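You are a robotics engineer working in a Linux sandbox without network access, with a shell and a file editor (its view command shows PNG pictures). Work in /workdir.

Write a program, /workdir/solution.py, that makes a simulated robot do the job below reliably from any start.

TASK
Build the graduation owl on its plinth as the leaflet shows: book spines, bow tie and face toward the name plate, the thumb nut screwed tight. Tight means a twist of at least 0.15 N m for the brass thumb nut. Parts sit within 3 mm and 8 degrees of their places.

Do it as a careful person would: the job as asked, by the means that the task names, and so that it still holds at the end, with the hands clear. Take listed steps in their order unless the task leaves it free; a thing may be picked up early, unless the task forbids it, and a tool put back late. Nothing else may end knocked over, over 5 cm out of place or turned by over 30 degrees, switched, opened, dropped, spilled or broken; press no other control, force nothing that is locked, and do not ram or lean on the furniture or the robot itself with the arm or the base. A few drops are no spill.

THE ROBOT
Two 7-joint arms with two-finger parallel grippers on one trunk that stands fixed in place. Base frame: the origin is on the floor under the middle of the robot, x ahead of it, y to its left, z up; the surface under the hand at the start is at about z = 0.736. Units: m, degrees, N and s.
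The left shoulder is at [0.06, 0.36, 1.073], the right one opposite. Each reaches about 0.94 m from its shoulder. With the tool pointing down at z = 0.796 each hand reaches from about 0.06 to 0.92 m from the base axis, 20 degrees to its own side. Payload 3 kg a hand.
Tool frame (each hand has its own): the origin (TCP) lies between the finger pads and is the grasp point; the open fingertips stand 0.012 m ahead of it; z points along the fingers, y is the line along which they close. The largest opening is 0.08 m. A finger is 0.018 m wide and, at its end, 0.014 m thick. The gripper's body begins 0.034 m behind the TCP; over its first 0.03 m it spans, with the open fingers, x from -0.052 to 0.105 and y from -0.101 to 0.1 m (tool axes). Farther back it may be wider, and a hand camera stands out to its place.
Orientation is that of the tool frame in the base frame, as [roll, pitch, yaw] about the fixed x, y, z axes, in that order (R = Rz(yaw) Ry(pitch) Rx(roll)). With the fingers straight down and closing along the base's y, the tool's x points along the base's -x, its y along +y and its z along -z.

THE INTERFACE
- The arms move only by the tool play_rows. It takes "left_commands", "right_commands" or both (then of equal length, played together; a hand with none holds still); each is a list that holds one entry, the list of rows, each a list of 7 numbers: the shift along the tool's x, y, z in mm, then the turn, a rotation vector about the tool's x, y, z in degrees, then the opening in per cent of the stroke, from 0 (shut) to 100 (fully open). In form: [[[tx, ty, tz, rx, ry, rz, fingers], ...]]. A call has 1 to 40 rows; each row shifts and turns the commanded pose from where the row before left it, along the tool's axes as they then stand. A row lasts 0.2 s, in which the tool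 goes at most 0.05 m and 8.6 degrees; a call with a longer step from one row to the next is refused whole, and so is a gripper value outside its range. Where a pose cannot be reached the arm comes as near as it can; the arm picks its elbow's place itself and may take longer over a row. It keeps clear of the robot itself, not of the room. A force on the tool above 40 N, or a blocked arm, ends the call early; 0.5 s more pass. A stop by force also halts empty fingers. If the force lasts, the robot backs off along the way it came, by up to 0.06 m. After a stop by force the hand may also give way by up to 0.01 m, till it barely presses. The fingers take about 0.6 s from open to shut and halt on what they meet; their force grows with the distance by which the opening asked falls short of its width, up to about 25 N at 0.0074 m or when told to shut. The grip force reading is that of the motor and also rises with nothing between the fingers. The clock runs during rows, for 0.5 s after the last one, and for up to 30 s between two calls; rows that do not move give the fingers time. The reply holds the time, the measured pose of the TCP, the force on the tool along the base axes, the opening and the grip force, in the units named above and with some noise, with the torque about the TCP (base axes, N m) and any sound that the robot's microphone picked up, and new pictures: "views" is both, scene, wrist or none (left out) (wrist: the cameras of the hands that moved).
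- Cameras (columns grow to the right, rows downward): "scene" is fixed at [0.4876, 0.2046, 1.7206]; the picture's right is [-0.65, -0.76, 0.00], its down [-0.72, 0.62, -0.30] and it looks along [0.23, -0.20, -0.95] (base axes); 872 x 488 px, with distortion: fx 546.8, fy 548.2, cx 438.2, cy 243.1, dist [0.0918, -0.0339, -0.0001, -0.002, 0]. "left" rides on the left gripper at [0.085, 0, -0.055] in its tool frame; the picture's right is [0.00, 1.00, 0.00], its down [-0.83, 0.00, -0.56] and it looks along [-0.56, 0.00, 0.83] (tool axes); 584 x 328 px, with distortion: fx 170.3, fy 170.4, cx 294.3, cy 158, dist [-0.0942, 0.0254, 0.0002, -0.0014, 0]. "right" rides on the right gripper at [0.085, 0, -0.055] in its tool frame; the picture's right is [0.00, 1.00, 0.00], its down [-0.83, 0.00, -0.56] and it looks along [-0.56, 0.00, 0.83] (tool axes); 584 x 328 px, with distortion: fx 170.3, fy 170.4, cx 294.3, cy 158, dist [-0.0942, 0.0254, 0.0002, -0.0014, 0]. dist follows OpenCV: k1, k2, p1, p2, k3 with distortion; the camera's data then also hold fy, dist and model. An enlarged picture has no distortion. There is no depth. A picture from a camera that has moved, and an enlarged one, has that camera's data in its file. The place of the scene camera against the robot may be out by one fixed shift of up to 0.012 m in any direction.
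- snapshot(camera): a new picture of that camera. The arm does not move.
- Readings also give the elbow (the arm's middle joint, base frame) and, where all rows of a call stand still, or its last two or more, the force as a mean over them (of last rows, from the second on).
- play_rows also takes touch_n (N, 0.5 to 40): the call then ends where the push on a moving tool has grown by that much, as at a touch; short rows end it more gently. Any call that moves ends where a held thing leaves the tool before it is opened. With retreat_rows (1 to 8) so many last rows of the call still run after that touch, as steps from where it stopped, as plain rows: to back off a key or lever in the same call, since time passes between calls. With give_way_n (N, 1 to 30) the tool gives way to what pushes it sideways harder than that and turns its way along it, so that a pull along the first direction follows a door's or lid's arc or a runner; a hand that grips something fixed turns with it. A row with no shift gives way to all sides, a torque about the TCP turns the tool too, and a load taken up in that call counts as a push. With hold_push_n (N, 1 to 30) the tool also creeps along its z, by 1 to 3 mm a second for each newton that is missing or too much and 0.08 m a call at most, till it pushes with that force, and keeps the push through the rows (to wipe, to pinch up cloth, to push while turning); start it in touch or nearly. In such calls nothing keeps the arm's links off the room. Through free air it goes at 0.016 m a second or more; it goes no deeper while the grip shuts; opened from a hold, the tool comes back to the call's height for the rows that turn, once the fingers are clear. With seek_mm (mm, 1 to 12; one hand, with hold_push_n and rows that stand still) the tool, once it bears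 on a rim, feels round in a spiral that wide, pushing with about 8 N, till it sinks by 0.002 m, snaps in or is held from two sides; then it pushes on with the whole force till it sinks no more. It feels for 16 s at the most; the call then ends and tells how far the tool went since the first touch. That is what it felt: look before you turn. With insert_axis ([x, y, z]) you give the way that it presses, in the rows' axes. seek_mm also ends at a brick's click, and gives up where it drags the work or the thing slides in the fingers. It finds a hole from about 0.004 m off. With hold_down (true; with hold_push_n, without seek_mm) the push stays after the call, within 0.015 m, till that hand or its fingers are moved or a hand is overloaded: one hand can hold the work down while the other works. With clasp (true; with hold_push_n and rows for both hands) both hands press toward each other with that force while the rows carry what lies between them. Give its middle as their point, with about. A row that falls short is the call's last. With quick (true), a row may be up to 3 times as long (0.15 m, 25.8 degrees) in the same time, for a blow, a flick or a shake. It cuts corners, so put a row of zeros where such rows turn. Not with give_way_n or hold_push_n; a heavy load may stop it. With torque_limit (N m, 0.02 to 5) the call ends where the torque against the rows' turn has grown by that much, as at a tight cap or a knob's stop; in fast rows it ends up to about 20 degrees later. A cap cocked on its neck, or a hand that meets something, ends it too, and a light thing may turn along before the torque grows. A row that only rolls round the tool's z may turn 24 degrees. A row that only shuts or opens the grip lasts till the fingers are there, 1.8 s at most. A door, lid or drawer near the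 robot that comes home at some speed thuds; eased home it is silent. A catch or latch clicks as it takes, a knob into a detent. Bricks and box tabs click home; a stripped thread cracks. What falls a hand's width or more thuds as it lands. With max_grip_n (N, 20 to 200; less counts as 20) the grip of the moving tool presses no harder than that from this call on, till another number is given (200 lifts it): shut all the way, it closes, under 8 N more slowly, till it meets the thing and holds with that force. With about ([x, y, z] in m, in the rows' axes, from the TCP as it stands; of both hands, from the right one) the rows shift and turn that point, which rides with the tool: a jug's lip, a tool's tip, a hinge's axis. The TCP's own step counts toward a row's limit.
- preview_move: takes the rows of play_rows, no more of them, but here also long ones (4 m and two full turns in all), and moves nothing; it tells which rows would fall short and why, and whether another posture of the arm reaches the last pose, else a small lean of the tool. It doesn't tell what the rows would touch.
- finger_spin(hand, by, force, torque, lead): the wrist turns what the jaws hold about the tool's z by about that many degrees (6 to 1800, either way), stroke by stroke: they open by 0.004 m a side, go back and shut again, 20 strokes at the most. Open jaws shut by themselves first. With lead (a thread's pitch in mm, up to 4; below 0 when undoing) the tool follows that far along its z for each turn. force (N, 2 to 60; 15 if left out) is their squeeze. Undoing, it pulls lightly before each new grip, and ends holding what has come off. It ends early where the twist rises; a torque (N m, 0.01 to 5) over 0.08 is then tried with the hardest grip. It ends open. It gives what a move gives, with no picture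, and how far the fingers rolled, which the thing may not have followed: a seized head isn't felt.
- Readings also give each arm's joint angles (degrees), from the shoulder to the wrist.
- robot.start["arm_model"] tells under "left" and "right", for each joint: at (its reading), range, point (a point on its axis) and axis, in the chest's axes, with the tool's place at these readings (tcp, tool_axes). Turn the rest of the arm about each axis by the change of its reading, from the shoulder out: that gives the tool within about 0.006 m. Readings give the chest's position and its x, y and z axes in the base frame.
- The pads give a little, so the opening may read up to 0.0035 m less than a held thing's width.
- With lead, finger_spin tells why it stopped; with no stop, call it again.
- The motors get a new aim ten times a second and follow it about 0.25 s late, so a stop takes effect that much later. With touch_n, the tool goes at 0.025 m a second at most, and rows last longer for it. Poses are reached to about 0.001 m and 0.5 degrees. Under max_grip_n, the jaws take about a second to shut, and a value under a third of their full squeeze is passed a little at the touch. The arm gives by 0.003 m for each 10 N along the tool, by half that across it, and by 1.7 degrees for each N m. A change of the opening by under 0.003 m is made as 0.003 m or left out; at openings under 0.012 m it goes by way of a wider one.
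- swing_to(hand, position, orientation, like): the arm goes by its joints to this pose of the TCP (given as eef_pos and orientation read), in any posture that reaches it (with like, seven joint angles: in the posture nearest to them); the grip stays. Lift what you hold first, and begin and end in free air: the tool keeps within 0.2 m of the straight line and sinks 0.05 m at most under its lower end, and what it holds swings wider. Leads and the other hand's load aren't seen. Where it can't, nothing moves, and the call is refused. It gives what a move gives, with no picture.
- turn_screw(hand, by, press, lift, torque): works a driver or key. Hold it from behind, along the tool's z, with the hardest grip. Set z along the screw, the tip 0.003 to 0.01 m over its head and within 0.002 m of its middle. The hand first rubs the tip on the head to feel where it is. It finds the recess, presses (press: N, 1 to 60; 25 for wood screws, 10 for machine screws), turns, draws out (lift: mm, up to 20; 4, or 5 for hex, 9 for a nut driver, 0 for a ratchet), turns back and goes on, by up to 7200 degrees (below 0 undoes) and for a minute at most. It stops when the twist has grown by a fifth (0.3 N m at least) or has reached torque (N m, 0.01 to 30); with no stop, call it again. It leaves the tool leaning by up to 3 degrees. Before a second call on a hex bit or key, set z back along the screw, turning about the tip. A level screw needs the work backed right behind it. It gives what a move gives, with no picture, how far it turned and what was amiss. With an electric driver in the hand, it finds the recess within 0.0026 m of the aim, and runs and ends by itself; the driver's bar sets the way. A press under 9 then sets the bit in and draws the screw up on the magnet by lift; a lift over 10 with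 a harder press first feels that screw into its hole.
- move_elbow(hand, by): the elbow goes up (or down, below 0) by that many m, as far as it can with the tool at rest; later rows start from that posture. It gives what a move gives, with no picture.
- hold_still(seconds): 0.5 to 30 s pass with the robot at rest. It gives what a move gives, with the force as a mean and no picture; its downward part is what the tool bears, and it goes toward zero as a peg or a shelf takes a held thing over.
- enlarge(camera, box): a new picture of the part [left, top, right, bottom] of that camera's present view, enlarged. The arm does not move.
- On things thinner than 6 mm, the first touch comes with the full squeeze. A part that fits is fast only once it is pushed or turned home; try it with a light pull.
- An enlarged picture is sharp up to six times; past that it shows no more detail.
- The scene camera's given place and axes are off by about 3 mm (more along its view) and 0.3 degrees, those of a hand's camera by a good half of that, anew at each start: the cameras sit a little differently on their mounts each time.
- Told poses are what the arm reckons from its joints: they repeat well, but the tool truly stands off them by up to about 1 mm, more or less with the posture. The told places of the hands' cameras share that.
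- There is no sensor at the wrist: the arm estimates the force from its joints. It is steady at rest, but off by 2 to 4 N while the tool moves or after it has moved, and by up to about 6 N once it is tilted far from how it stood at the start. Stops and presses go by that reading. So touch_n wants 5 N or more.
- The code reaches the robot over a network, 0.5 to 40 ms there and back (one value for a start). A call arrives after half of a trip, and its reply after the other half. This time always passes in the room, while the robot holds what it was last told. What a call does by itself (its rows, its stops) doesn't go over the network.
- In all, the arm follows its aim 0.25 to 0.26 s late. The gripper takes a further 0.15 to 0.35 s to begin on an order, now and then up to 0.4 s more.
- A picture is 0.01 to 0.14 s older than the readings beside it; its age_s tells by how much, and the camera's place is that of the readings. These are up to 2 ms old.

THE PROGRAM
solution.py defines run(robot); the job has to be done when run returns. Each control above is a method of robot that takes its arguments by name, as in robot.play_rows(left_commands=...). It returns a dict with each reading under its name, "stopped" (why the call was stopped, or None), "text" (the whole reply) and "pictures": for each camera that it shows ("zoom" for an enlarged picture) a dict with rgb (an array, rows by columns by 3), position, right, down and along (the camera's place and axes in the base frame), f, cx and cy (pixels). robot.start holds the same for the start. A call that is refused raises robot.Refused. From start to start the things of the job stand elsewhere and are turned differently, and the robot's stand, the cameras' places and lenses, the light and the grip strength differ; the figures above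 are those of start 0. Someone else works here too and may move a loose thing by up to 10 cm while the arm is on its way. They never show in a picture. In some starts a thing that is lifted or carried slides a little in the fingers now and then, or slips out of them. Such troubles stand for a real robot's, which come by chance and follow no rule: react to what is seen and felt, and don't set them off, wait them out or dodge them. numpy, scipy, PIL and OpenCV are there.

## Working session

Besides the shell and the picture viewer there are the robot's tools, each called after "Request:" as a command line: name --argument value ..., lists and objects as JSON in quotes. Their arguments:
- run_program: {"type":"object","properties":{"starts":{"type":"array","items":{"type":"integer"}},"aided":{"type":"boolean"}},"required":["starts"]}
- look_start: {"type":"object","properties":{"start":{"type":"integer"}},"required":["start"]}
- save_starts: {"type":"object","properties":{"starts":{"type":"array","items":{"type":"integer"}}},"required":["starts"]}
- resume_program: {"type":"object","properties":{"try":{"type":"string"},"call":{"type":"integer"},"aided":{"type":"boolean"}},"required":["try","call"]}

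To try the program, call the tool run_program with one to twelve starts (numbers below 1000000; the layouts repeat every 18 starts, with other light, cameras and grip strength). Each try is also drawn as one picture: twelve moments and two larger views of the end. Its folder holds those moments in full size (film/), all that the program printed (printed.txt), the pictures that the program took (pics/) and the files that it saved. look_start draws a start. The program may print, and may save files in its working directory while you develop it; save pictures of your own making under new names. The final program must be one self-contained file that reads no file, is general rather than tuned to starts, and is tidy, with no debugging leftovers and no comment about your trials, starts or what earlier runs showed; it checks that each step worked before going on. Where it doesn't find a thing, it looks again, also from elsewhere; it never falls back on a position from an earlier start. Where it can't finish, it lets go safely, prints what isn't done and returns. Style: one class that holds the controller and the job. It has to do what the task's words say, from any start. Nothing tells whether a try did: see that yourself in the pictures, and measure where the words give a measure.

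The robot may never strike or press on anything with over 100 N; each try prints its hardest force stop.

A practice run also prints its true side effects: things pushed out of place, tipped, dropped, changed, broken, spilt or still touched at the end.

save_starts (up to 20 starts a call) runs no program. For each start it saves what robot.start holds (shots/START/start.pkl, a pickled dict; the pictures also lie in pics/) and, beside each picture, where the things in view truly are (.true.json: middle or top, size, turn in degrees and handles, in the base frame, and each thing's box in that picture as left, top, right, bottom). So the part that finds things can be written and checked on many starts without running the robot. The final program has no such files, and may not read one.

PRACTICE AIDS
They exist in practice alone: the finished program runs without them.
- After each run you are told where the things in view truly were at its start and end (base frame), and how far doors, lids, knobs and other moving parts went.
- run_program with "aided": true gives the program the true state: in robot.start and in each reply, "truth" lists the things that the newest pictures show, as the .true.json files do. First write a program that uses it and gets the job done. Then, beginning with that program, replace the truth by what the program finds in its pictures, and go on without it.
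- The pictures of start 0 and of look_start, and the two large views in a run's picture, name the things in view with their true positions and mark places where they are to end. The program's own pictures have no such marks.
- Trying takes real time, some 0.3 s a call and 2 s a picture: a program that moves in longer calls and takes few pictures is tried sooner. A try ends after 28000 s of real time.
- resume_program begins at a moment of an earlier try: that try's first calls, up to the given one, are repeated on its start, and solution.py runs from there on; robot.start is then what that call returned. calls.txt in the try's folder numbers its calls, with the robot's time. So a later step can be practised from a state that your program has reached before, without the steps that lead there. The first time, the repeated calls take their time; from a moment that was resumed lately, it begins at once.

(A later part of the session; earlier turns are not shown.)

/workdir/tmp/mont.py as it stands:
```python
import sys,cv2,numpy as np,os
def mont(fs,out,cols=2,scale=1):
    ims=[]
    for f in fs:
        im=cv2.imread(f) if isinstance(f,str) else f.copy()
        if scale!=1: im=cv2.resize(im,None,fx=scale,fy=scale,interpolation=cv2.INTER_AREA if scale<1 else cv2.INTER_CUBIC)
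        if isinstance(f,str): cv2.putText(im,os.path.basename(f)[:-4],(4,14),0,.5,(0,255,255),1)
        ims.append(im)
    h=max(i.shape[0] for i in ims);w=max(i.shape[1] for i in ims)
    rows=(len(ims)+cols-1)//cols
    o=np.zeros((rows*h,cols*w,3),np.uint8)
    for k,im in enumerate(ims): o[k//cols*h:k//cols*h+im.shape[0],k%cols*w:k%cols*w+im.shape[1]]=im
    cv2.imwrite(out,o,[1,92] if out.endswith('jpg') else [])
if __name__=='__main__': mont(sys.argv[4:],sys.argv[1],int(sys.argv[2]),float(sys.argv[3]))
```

View /workdir/tmp/a.jpg

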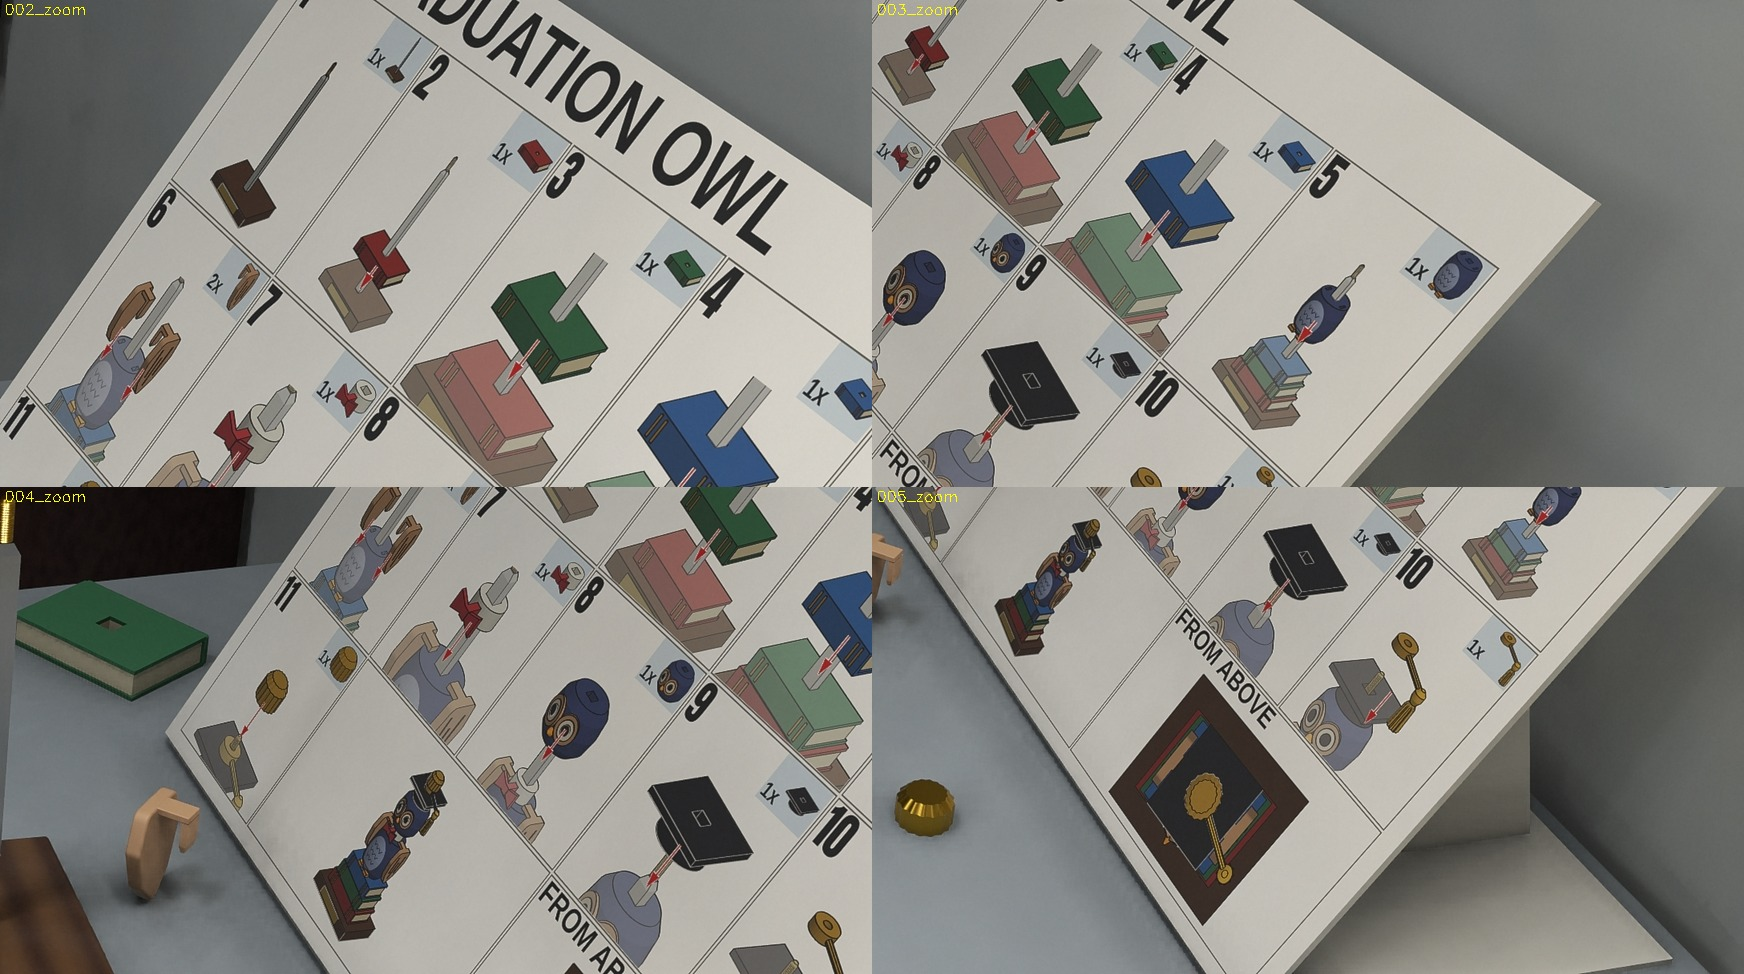

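View /workdir/tmp/b.jpg

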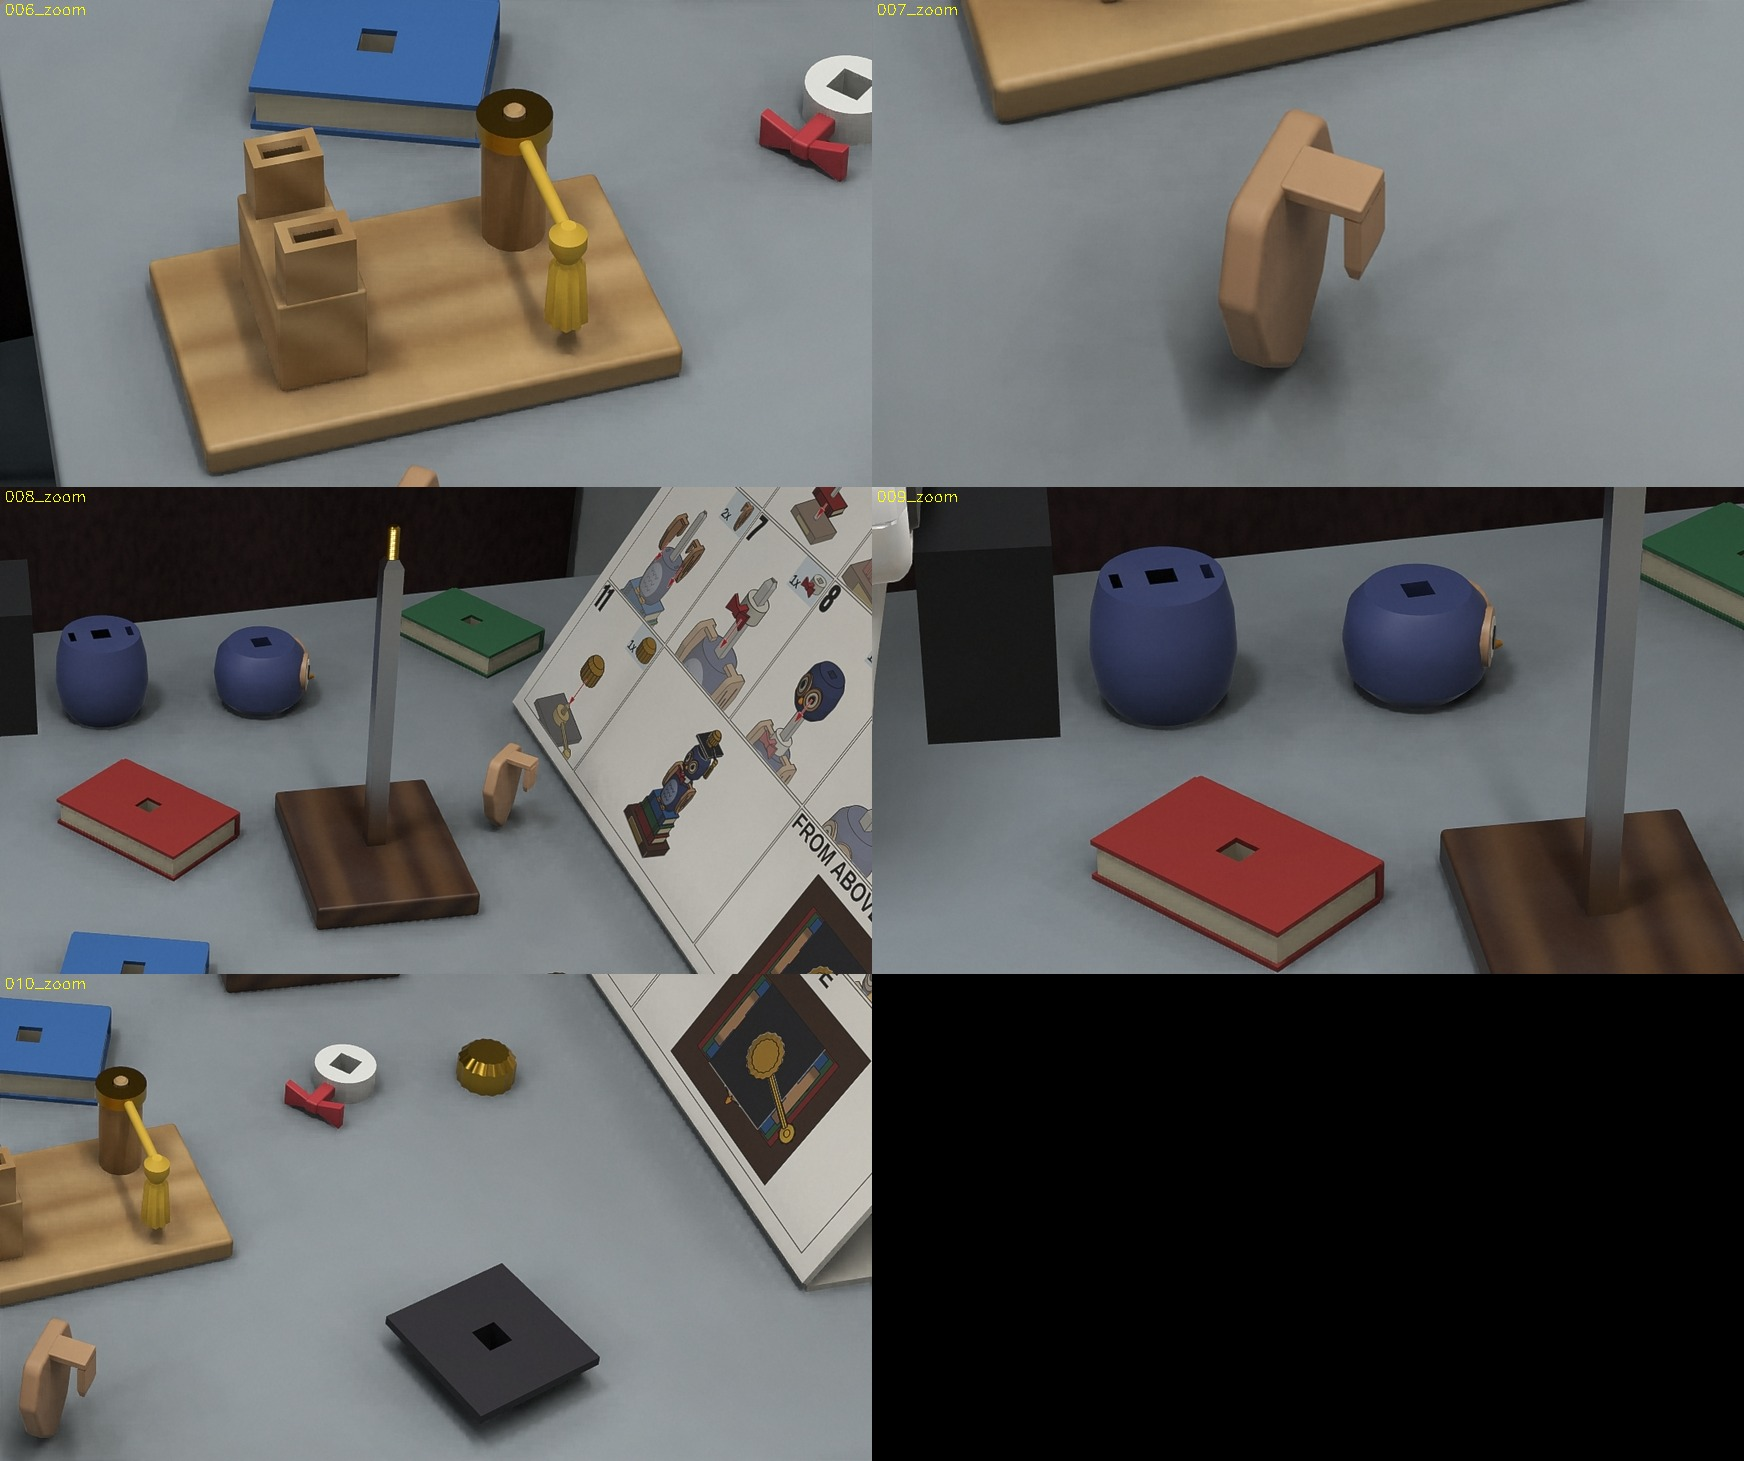

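```bash
cd /workdir; cat > lib.py <<'E'
import numpy as np, time, cv2, pickle
from scipy.spatial.transform import Rotation as Rot
np.set_printoptions(precision=4,suppress=True,linewidth=160)
def pose(p=(0,0,0),R=np.eye(3)):
    T=np.eye(4);T[:3,:3]=R;T[:3,3]=p;return T
def rz(a): return Rot.from_euler('z',a,degrees=True).as_matrix()
def ry(a): return Rot.from_euler('y',a,degrees=True).as_matrix()
def rx(a): return Rot.from_euler('x',a,degrees=True).as_matrix()
DOWN=np.diag([-1.,1,-1])
def down(yaw=0,tilt=0): return rz(yaw)@DOWN@ry(tilt)
class Dev:
    def __init__(s,robot):
        s.r=robot; s.last=robot.start; s.log=[]
    def tool(s,h): return pose(s.last[h+'_eef_pos'],Rot.from_euler('xyz',s.last[h+'_orientation'],degrees=True).as_matrix())
    def call(s,name,**k):
        t=time.time(); r=getattr(s.r,name)(**k)
        if 'left_eef_pos' in r: s.last=r
        s.dt=time.time()-t
        return r
    def brief(s,h):
        r=s.last
        extra=[l for l in r['text'].split('\n') if not l.startswith(('left_','right_','chest','t:'))]
        print(f"  t={r['t']} real {s.dt:.1f}",h,r[h+'_eef_pos'],r[h+'_orientation'],'F',r[h+'_ft_force'],'M',r[h+'_wrist_torque'],'op',r[h+'_opening'],r[h+'_gripper_force'],r[h+'_joint angles'],r['stopped'],extra,flush=True)
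    def move(s,h,p,R=None,g=100,step=0.04,astep=8,hold=0,**k):
        T=s.tool(h); R=T[:3,:3] if R is None else R
        rv=Rot.from_matrix(T[:3,:3].T@R).as_rotvec(degrees=True); d=np.array(p)-T[:3,3]
        n=max(1,int(np.ceil(max(np.linalg.norm(d)/step,np.linalg.norm(rv)/astep))))
        rows=[];Rc=T[:3,:3]
        for i in range(n):
            rows.append([*(Rc.T@d/n*1000),*(rv/n),g]);Rc=Rc@Rot.from_rotvec(rv/n,degrees=True).as_matrix()
        rows+=[[0,0,0,0,0,0,g]]*hold
        for i in range(0,len(rows),40):
            r=s.call('play_rows',**{h+'_commands':[[[float(x) for x in q] for q in rows[i:i+40]]]},**k)
            if r['stopped']: break
        print('move',np.array(p),end='');s.brief(h);return r
    def grip(s,h,g,**k):
        r=s.call('play_rows',**{h+'_commands':[[[0,0,0,0,0,0,g]]*2]},**k);print('grip',g,end='');s.brief(h);return r
    def snap(s,c):
        r=s.call('snapshot',camera=c); p=r['pictures'][c]; s.log.append((c,s.tool(c) if c!='scene' else None,p)); return p
    def zoom(s,c,X,w,p=None):
        p=p or s.snap(c)
        u,v=project(p,np.array([X]))[0]; H,W=p['rgb'].shape[:2]; h=w*H/W
        u=np.clip(u,w/2,W-w/2);v=np.clip(v,h/2,H-h/2)
        box=[int(u-w/2),int(v-h/2),int(u+w/2),int(v+h/2)]
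        z=s.call('enlarge',camera=c,box=box)['pictures']['zoom']
        print('zoom',c,box,z['f'],z['cx'],z['cy'],f'real {s.dt:.1f}')
        s.log.append((c,s.tool(c) if c!='scene' else None,z)); return z
    def save(s): pickle.dump(s.log,open('log.pkl','wb'))
def project(p,X):
    Y=(X-np.array(p['position']))@np.array([p['right'],p['down'],p['along']]).T
    x,y=Y[:,0]/Y[:,2],Y[:,1]/Y[:,2]
    if 'dist' in p:
        k1,k2,p1,p2,k3=p['dist'];r2=x*x+y*y;k=1+k1*r2+k2*r2**2+k3*r2**3
        x,y=x*k+2*p1*x*y+p2*(r2+2*x*x),y*k+p1*(r2+2*y*y)+2*p2*x*y
    return np.c_[p['f']*x+p['cx'],p.get('fy',p['f'])*y+p['cy']]
E
cat > solution.py <<'E'
import sys; sys.path.insert(0,'/workdir')
from lib import *
def run(robot):
    d=Dev(robot); sc=robot.start['pictures']['scene']
    d.move('left',[0.35,0.6,1.05])
    P=np.array([0.66,0.0,0.95])
    for yaw in (0,-90,-180):
        d.move('right',P,down(yaw+0.01))
        d.zoom('scene',P+[0,0,0.08],430,sc)
    d.move('right',P,down(-90))
    d.move('right',P,down(0))
    # hand seen exactly from its side
    a=P+[0,0,0.05]-sc['position'];a/=np.linalg.norm(a)
    x=np.cross(a,[0,0,-1]);x/=np.linalg.norm(x)
    R=np.c_[x,a,np.cross(x,a)]
    print(R)
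    d.move('right',P+[-0.1,0,0],R)
    d.zoom('scene',P+[-0.1,0,0]-R[:,2]*0.1,480,sc)
    d.zoom('scene',P+[-0.1,0,0]-R[:,2]*0.03,200,sc)
    d.move('right',P+[-0.1,0,0],R@rz(90))
    d.zoom('scene',P+[-0.1,0,0]-R[:,2]*0.1,480,sc)
    d.zoom('scene',P+[-0.1,0,0]-R[:,2]*0.03,200,sc)
    d.grip('right',0)
    d.zoom('scene',P+[-0.1,0,0]-R[:,2]*0.03,200,sc)
    d.snap('right')
    d.grip('right',100)
    d.snap('right')
    print(robot.preview_move(right_commands=[[[0,0,0,0,0,0,100],[0,-600,0,0,0,0,100],[0,1200,0,0,0,0,100]]]))
    d.move('right',[0.45,-0.35,1.05],down(0))
    # is the plinth loose?
    d.move('left',[0.776,0.243,1.0],down(3))
    p=d.snap('left')
    d.zoom('left',[0.776,0.243,0.93],100,p)
    d.zoom('left',[0.776,0.243,0.76],140,p)
    d.save()
E
```

```text
(no output)
```

Request:
run_program --starts '[2]' --aided true

```text
start 2: the program ran to its end; ended at 27 s after 26 calls; force stops 0; side effects: none; picture: runs/003_start2/film.png
truly, at the start (base frame, m): owl plinth middle [0.776, 0.243, 0.839], turned 93.0 degrees; red wooden book middle [0.66, 0.286, 0.749], turned 133.0 degrees; green wooden book middle [0.883, 0.474, 0.749], turned 125.0 degrees; blue wooden book middle [0.64, 0.146, 0.749], turned 166.0 degrees; owl body middle [0.645, 0.415, 0.767], turned -173.0 degrees; owl wing middle [0.634, -0.069, 0.764], turned 151.0 degrees; owl wing middle [0.856, 0.266, 0.764], turned 139.0 degrees; bow tie collar middle [0.772, 0.11, 0.747], turned -43.0 degrees; owl head middle [0.743, 0.417, 0.761], turned 99.0 degrees; mortarboard middle [0.797, -0.052, 0.749], turned 114.0 degrees; gold tassel middle [0.675, 0.045, 0.777], turned -80.0 degrees; brass thumb nut middle [0.841, 0.114, 0.748], turned 67.0 degrees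; crayon box middle [0.63, -0.215, 0.754], turned -87.0 degrees; wing stand middle [0.64, 0.04, 0.77], turned -80.0 degrees; raisin box middle [0.641, -0.309, 0.754], turned -84.0 degrees; sticker box middle [0.651, -0.404, 0.754], turned -81.0 degrees
truly, at the end (base frame, m): owl plinth middle [0.776, 0.243, 0.839], turned 93.0 degrees; red wooden book middle [0.66, 0.286, 0.749], turned 133.0 degrees; green wooden book middle [0.883, 0.474, 0.749], turned 125.0 degrees; blue wooden book middle [0.64, 0.146, 0.749], turned 166.0 degrees; owl body middle [0.645, 0.415, 0.767], turned -173.0 degrees; owl wing middle [0.634, -0.069, 0.764], turned 151.0 degrees; owl wing middle [0.856, 0.266, 0.764], turned 139.0 degrees; bow tie collar middle [0.772, 0.11, 0.747], turned -43.0 degrees; owl head middle [0.743, 0.417, 0.761], turned 99.0 degrees; mortarboard middle [0.797, -0.052, 0.749], turned 114.0 degrees; gold tassel middle [0.675, 0.045, 0.777], turned -80.0 degrees; brass thumb nut middle [0.841, 0.114, 0.748], turned 67.0 degrees; owl leaflet middle [1.005, 0.19, 0.873], turned -85.0 degrees; wing stand middle [0.64, 0.04, 0.77], turned -80.0 degrees; raisin box middle [0.641, -0.309, 0.754], turned -84.0 degrees; sticker box middle [0.651, -0.404, 0.754], turned -81.0 degrees
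ntre': [0.883, 0.474, 0.749], 'size': [0.076, 0.054, 0.016], 'yaw': 125.0, 'tilt': 0, 'foot_top_z': [0.741, 0.757]}, {'name': 'blue wooden book', 'centre': [0.64, 0.146, 0.749], 'size': [0.068, 0.052, 0.016], 'yaw': 166.0, 'tilt': 0, 'foot_top_z': [0.741, 0.757]}, {'name': 'owl body', 'centre': [0.645, 0.415, 0.767], 'size': [0.055, 0.055, 0.052], 'yaw': -173.0, 'tilt': 0, 'foot_top_z': [0.741, 0.793]}, {'name': 'owl wing', 'centre': [0.634, -0.069, 0.764], 'size': [0.021, 0.036, 0.047], 'yaw': 151.0, 'tilt': 0, 'foot_top_z': [0.741, 0.787]}, {'name': 'owl wing', 'centre': [0.856, 0.266, 0.764], 'size': [0.021, 0.036, 0.047], 'yaw': 139.0, 'tilt': 0, 'foot_top_z': [0.741, 0.787]}, {'name': 'bow tie collar', 'centre': [0.772, 0.11, 0.747], 'size': [0.028, 0.042, 0.012], 'yaw': -43.0, 'tilt': 0, 'foot_top_z': [0.741, 0.753]}, {'name': 'owl head', 'centre': [0.743, 0.417, 0.761], 'size': [0.056, 0.062, 0.04], 'yaw': 99.0, 'tilt': 0, 'foot_top_z': [0.741, 0.781]}, {'name': 'mortarboard', 'centre': [0.797, -0.052, 0.749], 'size': [0.056, 0.056, 0.016], 'yaw': 114.0, 'tilt': 0, 'foot_top_z': [0.741, 0.757]}, {'name': 'gold tassel', 'centre': [0.675, 0.045, 0.777], 'size': [0.063, 0.021, 0.032], 'yaw': -80.0, 'tilt': 0, 'foot_top_z': [0.761, 0.793]}, {'name': 'brass thumb nut', 'centre': [0.841, 0.114, 0.748], 'size': [0.025, 0.025, 0.015], 'yaw': 67.0, 'tilt': 0, 'foot_top_z': [0.741, 0.756]}, {'name': 'wing stand', 'centre': [0.64, 0.04, 0.77], 'size': [0.075, 0.13, 0.058], 'yaw': -80.0, 'tilt': 0, 'foot_top_z': [0.741, 0.799]}, {'name': 'crayon box', 'centre': [0.63, -0.215, 0.754], 'size': [0.06, 0.04, 0.026], 'yaw': -87.0, 'tilt': 0, 'foot_top_z': [0.741, 0.767]}, {'name': 'raisin box', 'centre': [0.641, -0.309, 0.754], 'size': [0.06, 0.04, 0.026], 'yaw': -84.0, 'tilt': 0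, 'foot_top_z': [0.741, 0.767]}], 'pictures': {}}
move [ 0.45 -0.35  1.05]  t=23.5 real 1.7 right [0.4499, -0.3506, 1.0492] [179.6, -0.3, -179.8] F [0.0, -1.1, 1.2] M [0.28, -0.01, -0.12] op 0.08 0.1 [113.7, 53.8, -121.2, 145.0, 45.5, 76.3, -36.2] None ["right joints allow a turn about the tool's z of: [170.0, -200.0]"]
move [0.776 0.243 1.   ]  t=26.9 real 1.8 left [0.7769, 0.2418, 0.9992] [-179.9, 0.1, -176.9] F [-0.4, -0.3, -0.1] M [-0.06, 0.07, 0.04] op 0.08 0.0 [7.5, 35.9, 2.5, 77.2, -1.5, 66.8, 13.2] None ["left joints allow a turn about the tool's z of: [240.0, -110.0]"]
zoom left [245, 130, 345, 187] 966.6 287.2 160.7 real 0.2
zoom left [224, 63, 364, 142] 668.7 292.3 389.9 real 0.2
```

```bash
cd /workdir; cut -c1-900 runs/003_start2/printed.txt; F=($(ls runs/003_start2/pics/*.png|tail -n +4)); python3 tmp/mont.py tmp/a.jpg 2 1 ${F[@]:0:8};python3 tmp/mont.py tmp/b.jpg 3 1 ${F[@]:8:5}
```

```text
move [0.35 0.6  1.05]  t=2.3 real 1.1 left [0.3488, 0.5993, 1.0499] [180.0, 0.1, -180.0] F [-0.4, -0.9, 0.2] M [0.13, 0.02, -0.08] op 0.08 0.1 [-18.4, -31.2, -20.4, 150.8, -12.0, 59.3, -29.8] None ["left joints allow a turn about the tool's z of: [220.0, -210.0]"]
move [0.66 0.   0.95]  t=3.8 real 0.8 right [0.6604, -0.0008, 0.9497] [-179.9, -0.1, -180.0] F [-0.8, -2.5, -1.3] M [0.17, -0.03, 0.0] op 0.08 0.0 [26.3, 33.6, 5.6, 88.6, -3.7, 58.2, 33.0] None ["right joints allow a turn about the tool's z of: [100.0, -260.0]"]
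zoom scene [235, 76, 665, 317] 1295.3 411.6 337.3 real 0.6
move [0.66 0.   0.95]  t=6.8 real 1.5 right [0.6599, 0.0005, 0.9496] [179.9, -0.3, 89.8] F [-1.2, -1.5, 0.1] M [0.13, -0.09, -0.01] op 0.08 0.1 [38.5, 33.7, -9.2, 88.9, 6.3, 57.7, 117.6] None ["right joints allow a turn about the tool's z of: [10.0, -350.0]"]
zoom scene [235, 76, 665, 317] 1295.3 411.6 337.3 real 0.8
move [0.66 0.   0.95]  t=8.4 real 1.0 right [0.6594, 0.0012, 0.95] [179.6, 0.0, 58.7] F [-1.4, -0.6, -0.9] M [-0.06, -0.1, 0.08] op 0.08 0.1 [81.5, 87.6, -98.2, 83.7, 88.3, 98.0, 118.8] None ['right hand out of reach, approached as far as the arm can: row 5 (row 5: joint 7 at its end (1 is at the shoulder); short by 0.0 m and 6.0 degrees)', "right joints allow a turn about the tool's z of: [0.0, -330.0]"]
zoom scene [235, 76, 665, 317] 1295.3 411.6 337.3 real 0.5
move [0.66 0.   0.95]  t=9.8 real 0.7 right [0.6598, -0.0004, 0.95] [-179.8, 0.0, 90.4] F [-1.0, -0.8, -0.4] M [-0.05, 0.05, 0.01] op 0.08 0.0 [81.6, 80.6, -91.6, 83.4, 80.9, 92.8, 87.4] None ["right joints allow a turn about the tool's z of: [30.0, -300.0]"]
move [0.66 0.   0.95]  t=12.7 real 1.5 right [0.66, -0.0004, 0.9493] [179.8, -0.1, 179.8] F [-1.0, -1.1, -1.5] M [-0.04, -0.15, -0.03] op 0.08 0.1 [81.8, 78.0, -89.0, 83.8, 78.1, 90.4, -1.7] None ["right joints allow a turn about the tool's z of: [120.0, -210.0]"]
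[[-0.9912  0.1137 -0.0672]
 [ 0.1321  0.8532 -0.5045]
 [ 0.     -0.509  -0.8608]]
move [0.56 0.   0.95]  t=14.0 real 0.9 right [0.5609, 0.0001, 0.9507] [-149.3, 0.2, 172.5] F [0.7, -0.1, -1.2] M [-0.17, 0.1, -0.16] op 0.08 0.1 [93.9, 83.0, -91.7, 84.7, 53.3, 100.2, 13.2] None ["right joints allow a turn about the tool's z of: [110.0, -250.0]"]
zoom scene [119, 40, 599, 308] 1169.7 575.4 368.5 real 0.5
zoom scene [259, 182, 459, 294] 2775.7 778.1 265.8 real 0.5
move [0.56 0.   0.95]  t=16.9 real 1.5 right [0.5586, 0.0001, 0.9497] [-180.0, 30.7, 82.1] F [-1.9, -0.5, 0.0] M [-0.01, -0.05, 0.02] op 0.08 0.0 [94.0, 83.9, -92.3, 84.8, 54.2, 101.0, 103.2] None ["right joints allow a turn about the tool's z of: [20.0, -340.0]"]
zoom scene [119, 40, 599, 308] 1169.7 575.4 368.5 real 0.5
zoom scene [259, 182, 459, 294] 2775.7 778.1 265.8 real 0.4
grip 0  t=18.7 real 0.9 right [0.5592, 0.0, 0.9496] [-180.0, 30.7, 82.1] F [-1.3, -1.0, 0.0] M [-0.07, 0.0, 0.0] op 0.0 30.6 [93.9, 83.8, -92.2, 84.7, 54.2, 100.9, 103.2] None ["right joints allow a turn about the tool's z of: [20.0, -340.0]"]
zoom scene [259, 182, 459, 294] 2775.7 778.1 265.8 real 0.8
grip 100  t=20.4 real 0.9 right [0.5592, 0.0, 0.9496] [-180.0, 30.7, 82.1] F [-1.5, -0.7, -0.2] M [-0.1, -0.02, 0.02] op 0.08 0.0 [93.9, 83.8, -92.2, 84.7, 54.2, 100.9, 103.2] None ["right joints allow a turn about the tool's z of: [20.0, -340.0]"]
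{'stopped': None, 'text': "right hand would fall short: row 2, 3 (row 2: the arm would meet the robot's body; short by 0.336 m and 0.0 degrees; no clear posture reaches the last pose from here)", 'right hand would fall short': "row 2, 3 (row 2: the arm would meet the robot's body; short by 0.336 m and 0.0 degrees; no clear posture reaches the last pose from here)", 'truth': [{'name': 'owl plinth', 'centre': [0.776, 0.243, 0.839], 'size': [0.11, 0.085, 0.197], 'yaw': 93.0, 'tilt': 0, 'foot_top_z': [0.741, 0.937]}, {'name': 'red wooden book', 'centre': [0.66, 0.286, 0.749], 'size': [0.084, 0.056, 0.016], 'yaw': 133.0, 'tilt': 0, 'foot_top_z': [0.741, 0.757]}, {'name': 'green wooden book', 'centre': [0.883, 0.474, 0.749], 'size': [0.076, 0.054, 0.016], 'yaw': 125.0, 'tilt': 0, 'foot_top_z': [0.741, 0.757]}, {'name': 'blue wooden book', 'centre': [0.64, 0.146, 0.749], 'size': [0.068, 0.052, 
move [ 0.45 -0.35  1.05]  t=23.5 real 1.7 right [0.4499, -0.3506, 1.0492] [179.6, -0.3, -179.8] F [0.0, -1.1, 1.2] M [0.28, -0.01, -0.12] op 0.08 0.1 [113.7, 53.8, -121.2, 145.0, 45.5, 76.3, -36.2] None ["right joints allow a turn about the tool's z of: [170.0, -200.0]"]
move [0.776 0.243 1.   ]  t=26.9 real 1.8 left [0.7769, 0.2418, 0.9992] [-179.9, 0.1, -176.9] F [-0.4, -0.3, -0.1] M [-0.06, 0.07, 0.04] op 0.08 0.0 [7.5, 35.9, 2.5, 77.2, -1.5, 66.8, 13.2] None ["left joints allow a turn about the tool's z of: [240.0, -110.0]"]
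zoom left [245, 130, 345, 187] 966.6 287.2 160.7 real 0.2
zoom left [224, 63, 364, 142] 668.7 292.3 389.9 real 0.2
```

View /workdir/tmp/a.jpg

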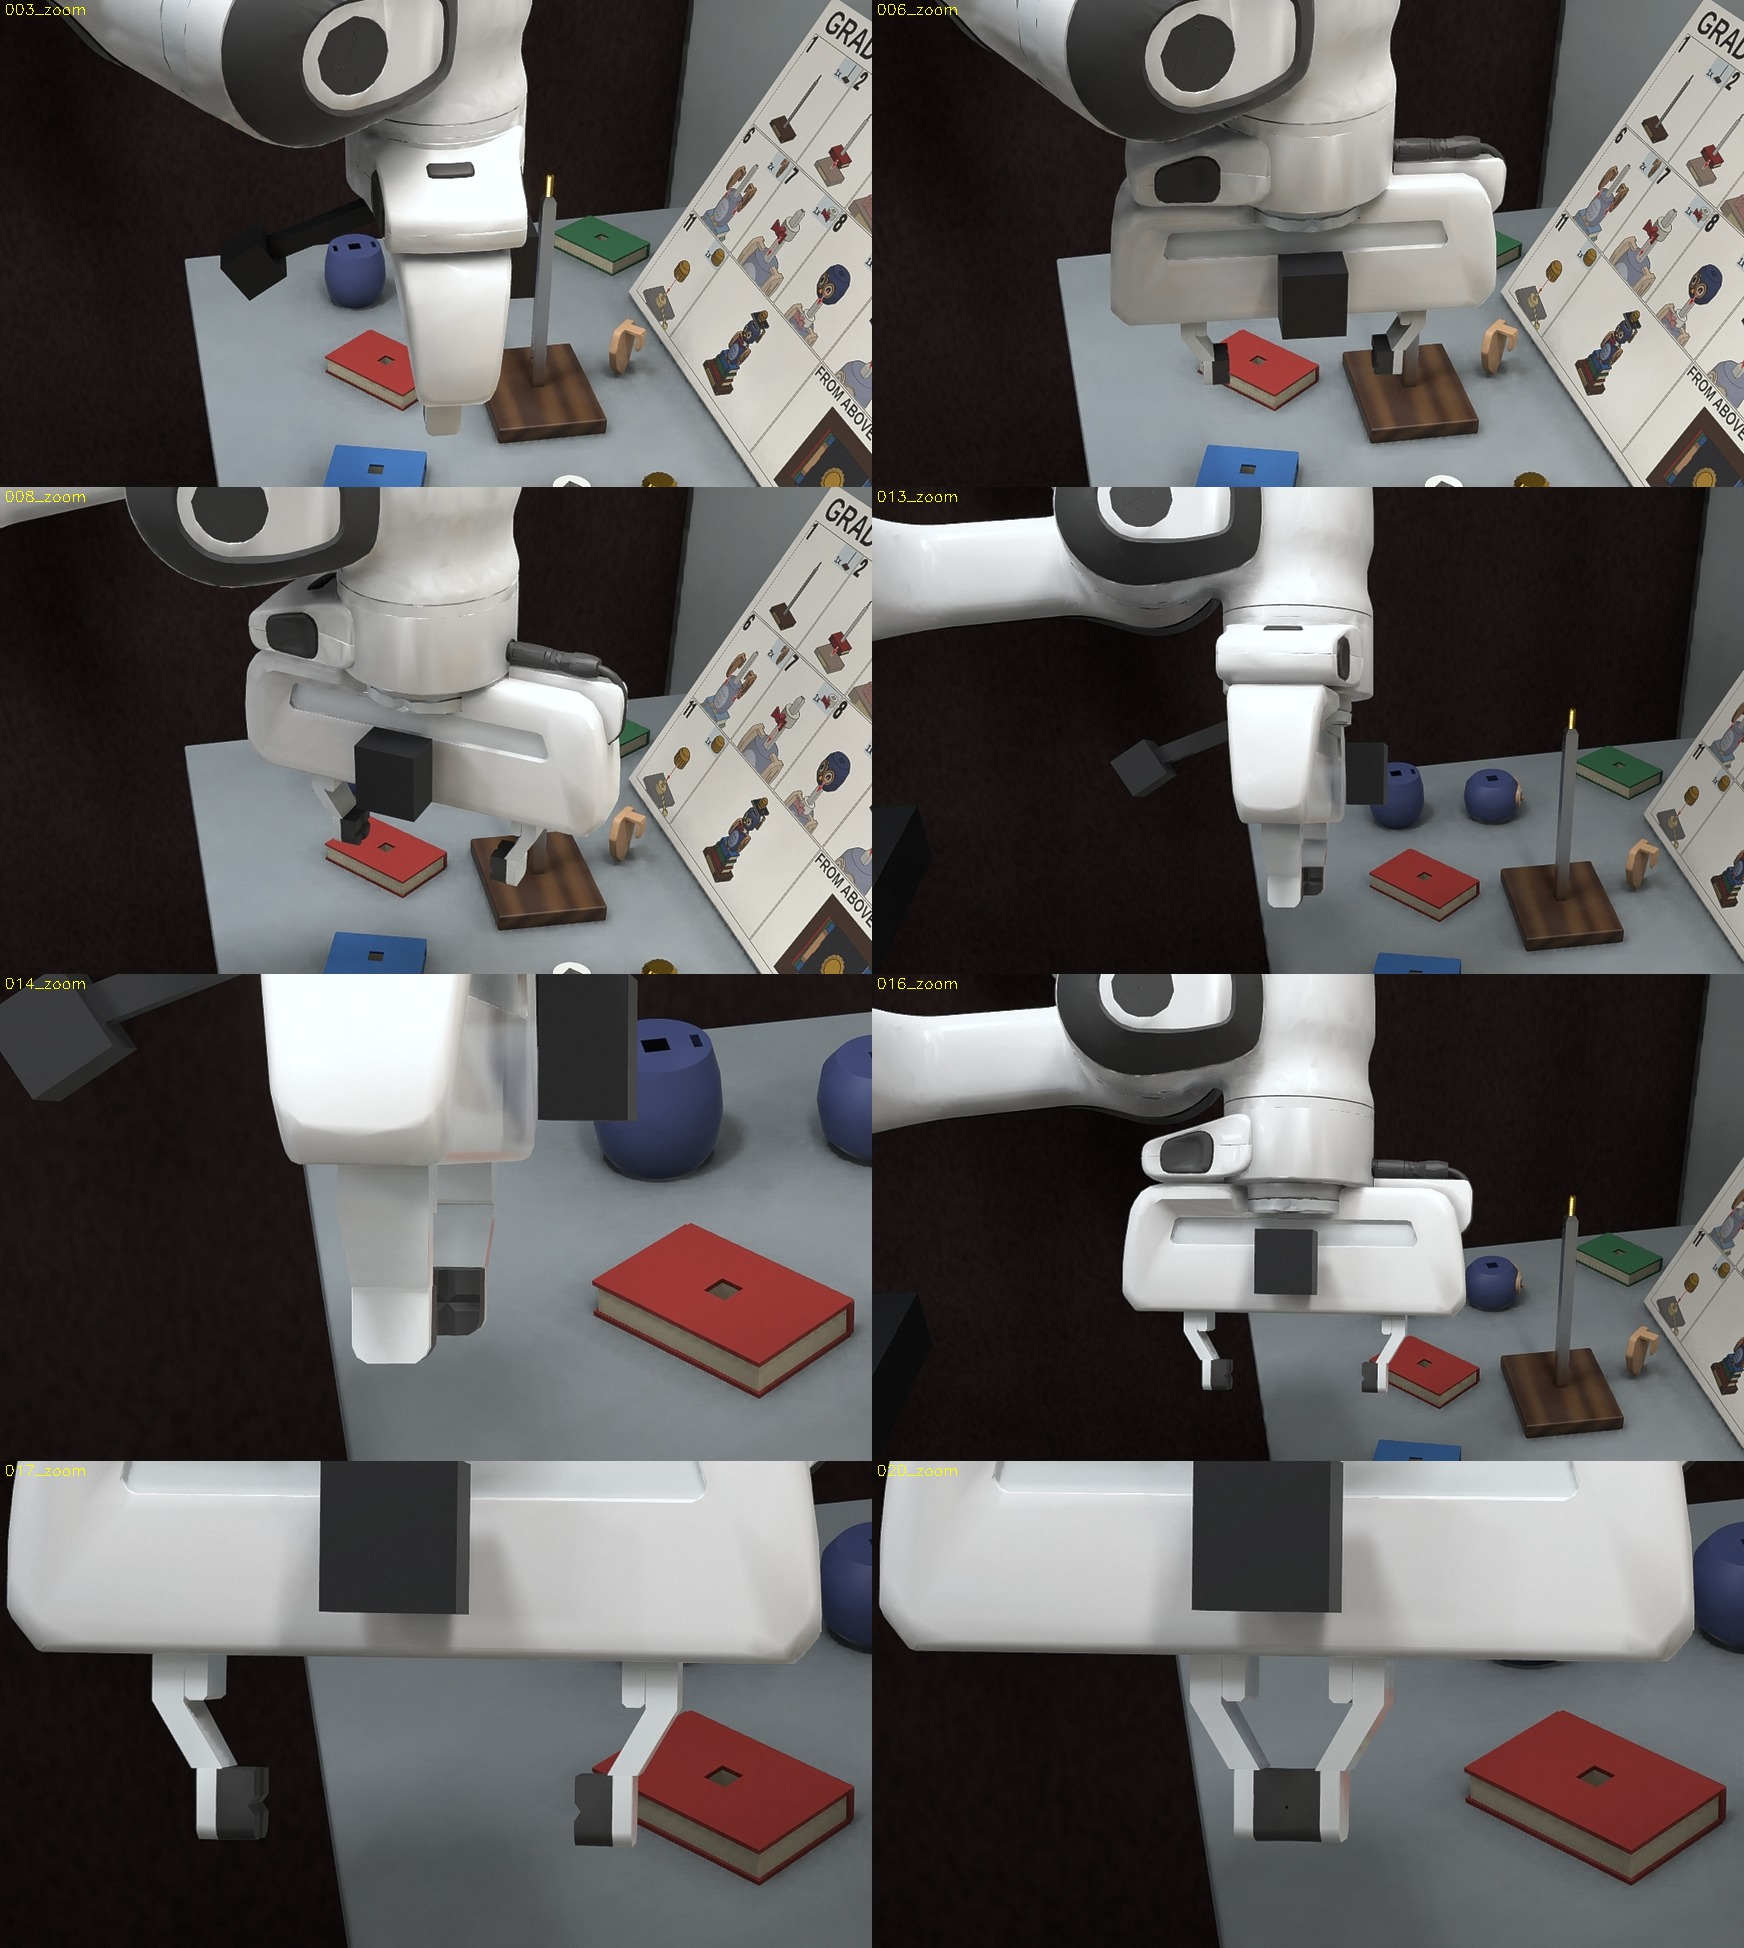

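View /workdir/tmp/b.jpg

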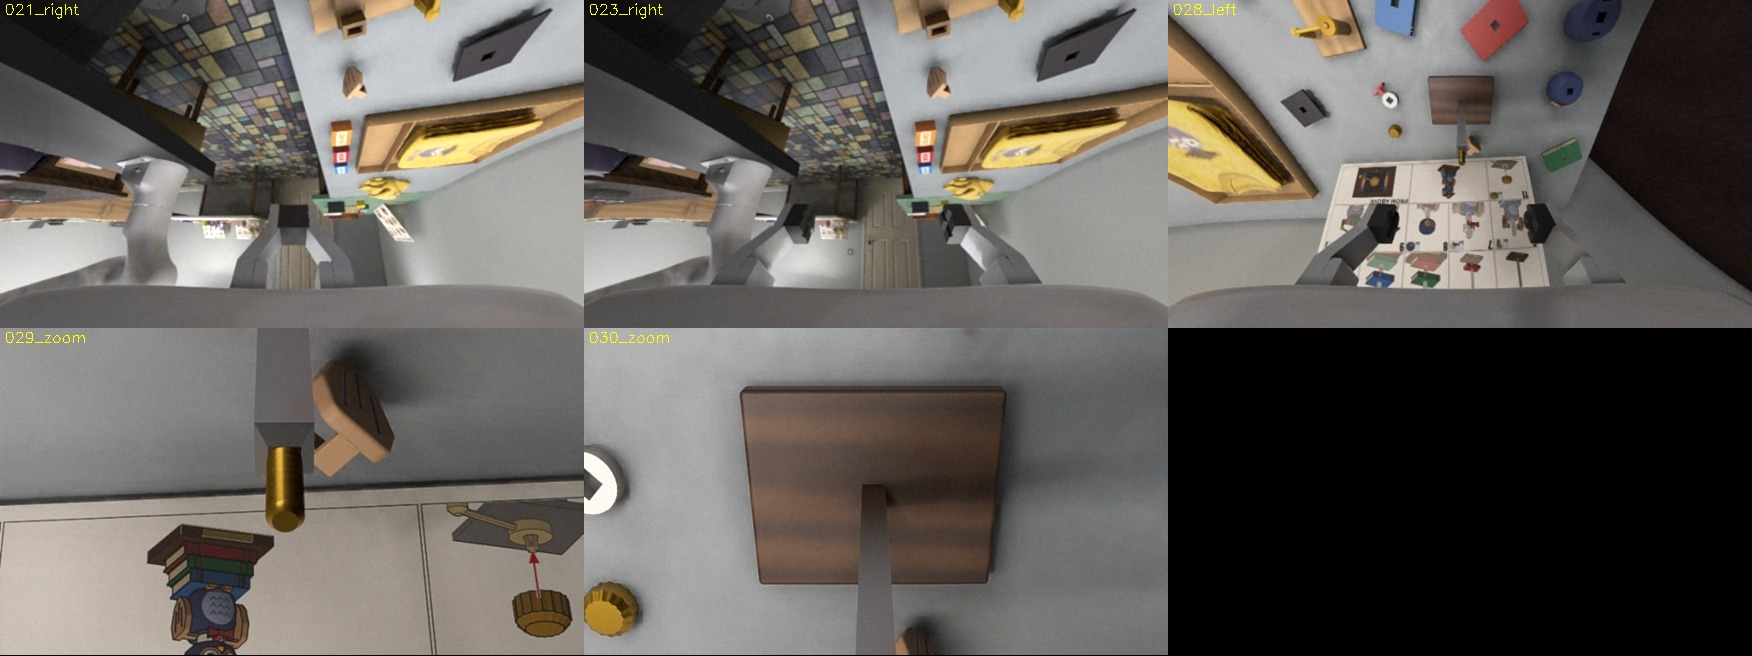

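```bash
cd /workdir; sed -i 's/return rz(yaw)@DOWN@ry(tilt)/return rz(yaw)@DOWN@ry(-tilt)/' lib.py; cat >> lib.py <<'E'
CAMP=np.array([0.085,0,-0.055]);CAMA=np.array([-0.5628,0,0.8266])
def lookpose(X,R,dist): return np.array(X)-R@(CAMP+CAMA*dist)
def things(r):
    T={}
    for t in r['truth']:
        n=t['name']
        while n in T: n+='2'
        T[n]=t
    return T
E
cat > solution.py <<'E'
import sys; sys.path.insert(0,'/workdir')
from lib import *
def run(robot):
    d=Dev(robot); Z=0.731
    def survey(h,X,w,views,dist=0.17):
        X=np.array(X)
        for i,(yaw,tilt) in enumerate(views):
            R=down(yaw,tilt);p=lookpose(X,R,dist)
            if i==0: d.move(h,[p[0],p[1],1.0],R)
            d.move(h,p,R,hold=2)
            d.zoom(h,X,w)
        d.move(h,[p[0],p[1],1.0],down(yaw))
        d.move(h,[p[0],p[1],1.0],down(0))
    VL=[(70,20),(0,25),(0,-34),(-70,10),(-150,0)]
    survey('left',[0.554,0.433,0.739],190,VL)
    survey('left',[0.666,0.517,0.757],150,[(69,30),(20,10),(-21,30),(-21,-34),(-111,20)],0.2)
    survey('left',[0.697,0.432,0.751],140,[(87,30),(45,10),(-3,30),(-3,-34),(-93,10)],0.2)
    survey('left',[0.669,0.356,0.754],104,[(70,20),(24,30),(24,-34),(-66,10),(-156,0)])
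    survey('left',[0.616,0.169,0.737],98,[(61,20),(0,20),(-29,30),(-29,-34),(-119,10)],0.16)
    d.move('left',[0.45,0.45,1.05],down(0))
    VR=[(-60,20),(0,30),(0,-34),(84,20),(150,0)]
    survey('right',[0.669,-0.037,0.738],98,VR,0.15)
    survey('right',[0.669,0.067,0.767],130,[(-6,20),(-6,-34),(40,20),(84,30),(140,10)])
    survey('right',[0.763,0.032,0.739],130,[(10,-20),(40,20),(79,30),(124,30)])
    d.move('right',[0.45,-0.4,1.05],down(0))
    R=down(-46)
    d.move('left',[0.8,0.178,0.98],R,g=40)
    d.move('left',[0.8,0.178,0.900],R,g=40,touch_n=8)
    d.zoom('left',[0.8,0.178,0.91],150)
    d.grip('left',0)
    d.call('hold_still',seconds=1);d.brief('left')
    d.move('left',[0.8,0.178,0.98],R,g=0,step=0.02)
    d.call('hold_still',seconds=1);d.brief('left')
    d.zoom('left',[0.8,0.178,0.91],250)
    R=down(-46+100)
    d.move('left',[0.73,0.178,0.98],R,g=0)
    d.move('left',[0.73,0.178,0.898],R,g=0,touch_n=8)
    d.grip('left',50)
    d.move('left',[0.73,0.178,1.0],R,g=50)
    for yaw,tilt in [(54,20),(0,20),(-36,25),(-80,10),(-126,15)]:
        R=down(yaw,tilt);X=np.array([0.73,0.178,0.915]);p=lookpose(X,R,0.17)
        d.move('left',p,R,hold=2)
        q=d.snap('left');d.zoom('left',X,98,q);d.zoom('left',[0.73,0.178,0.74],200,q)
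    d.move('left',[0.45,0.45,1.05],down(0))
    d.snap('scene')
    d.save()
E
```

```text
(no output)
```

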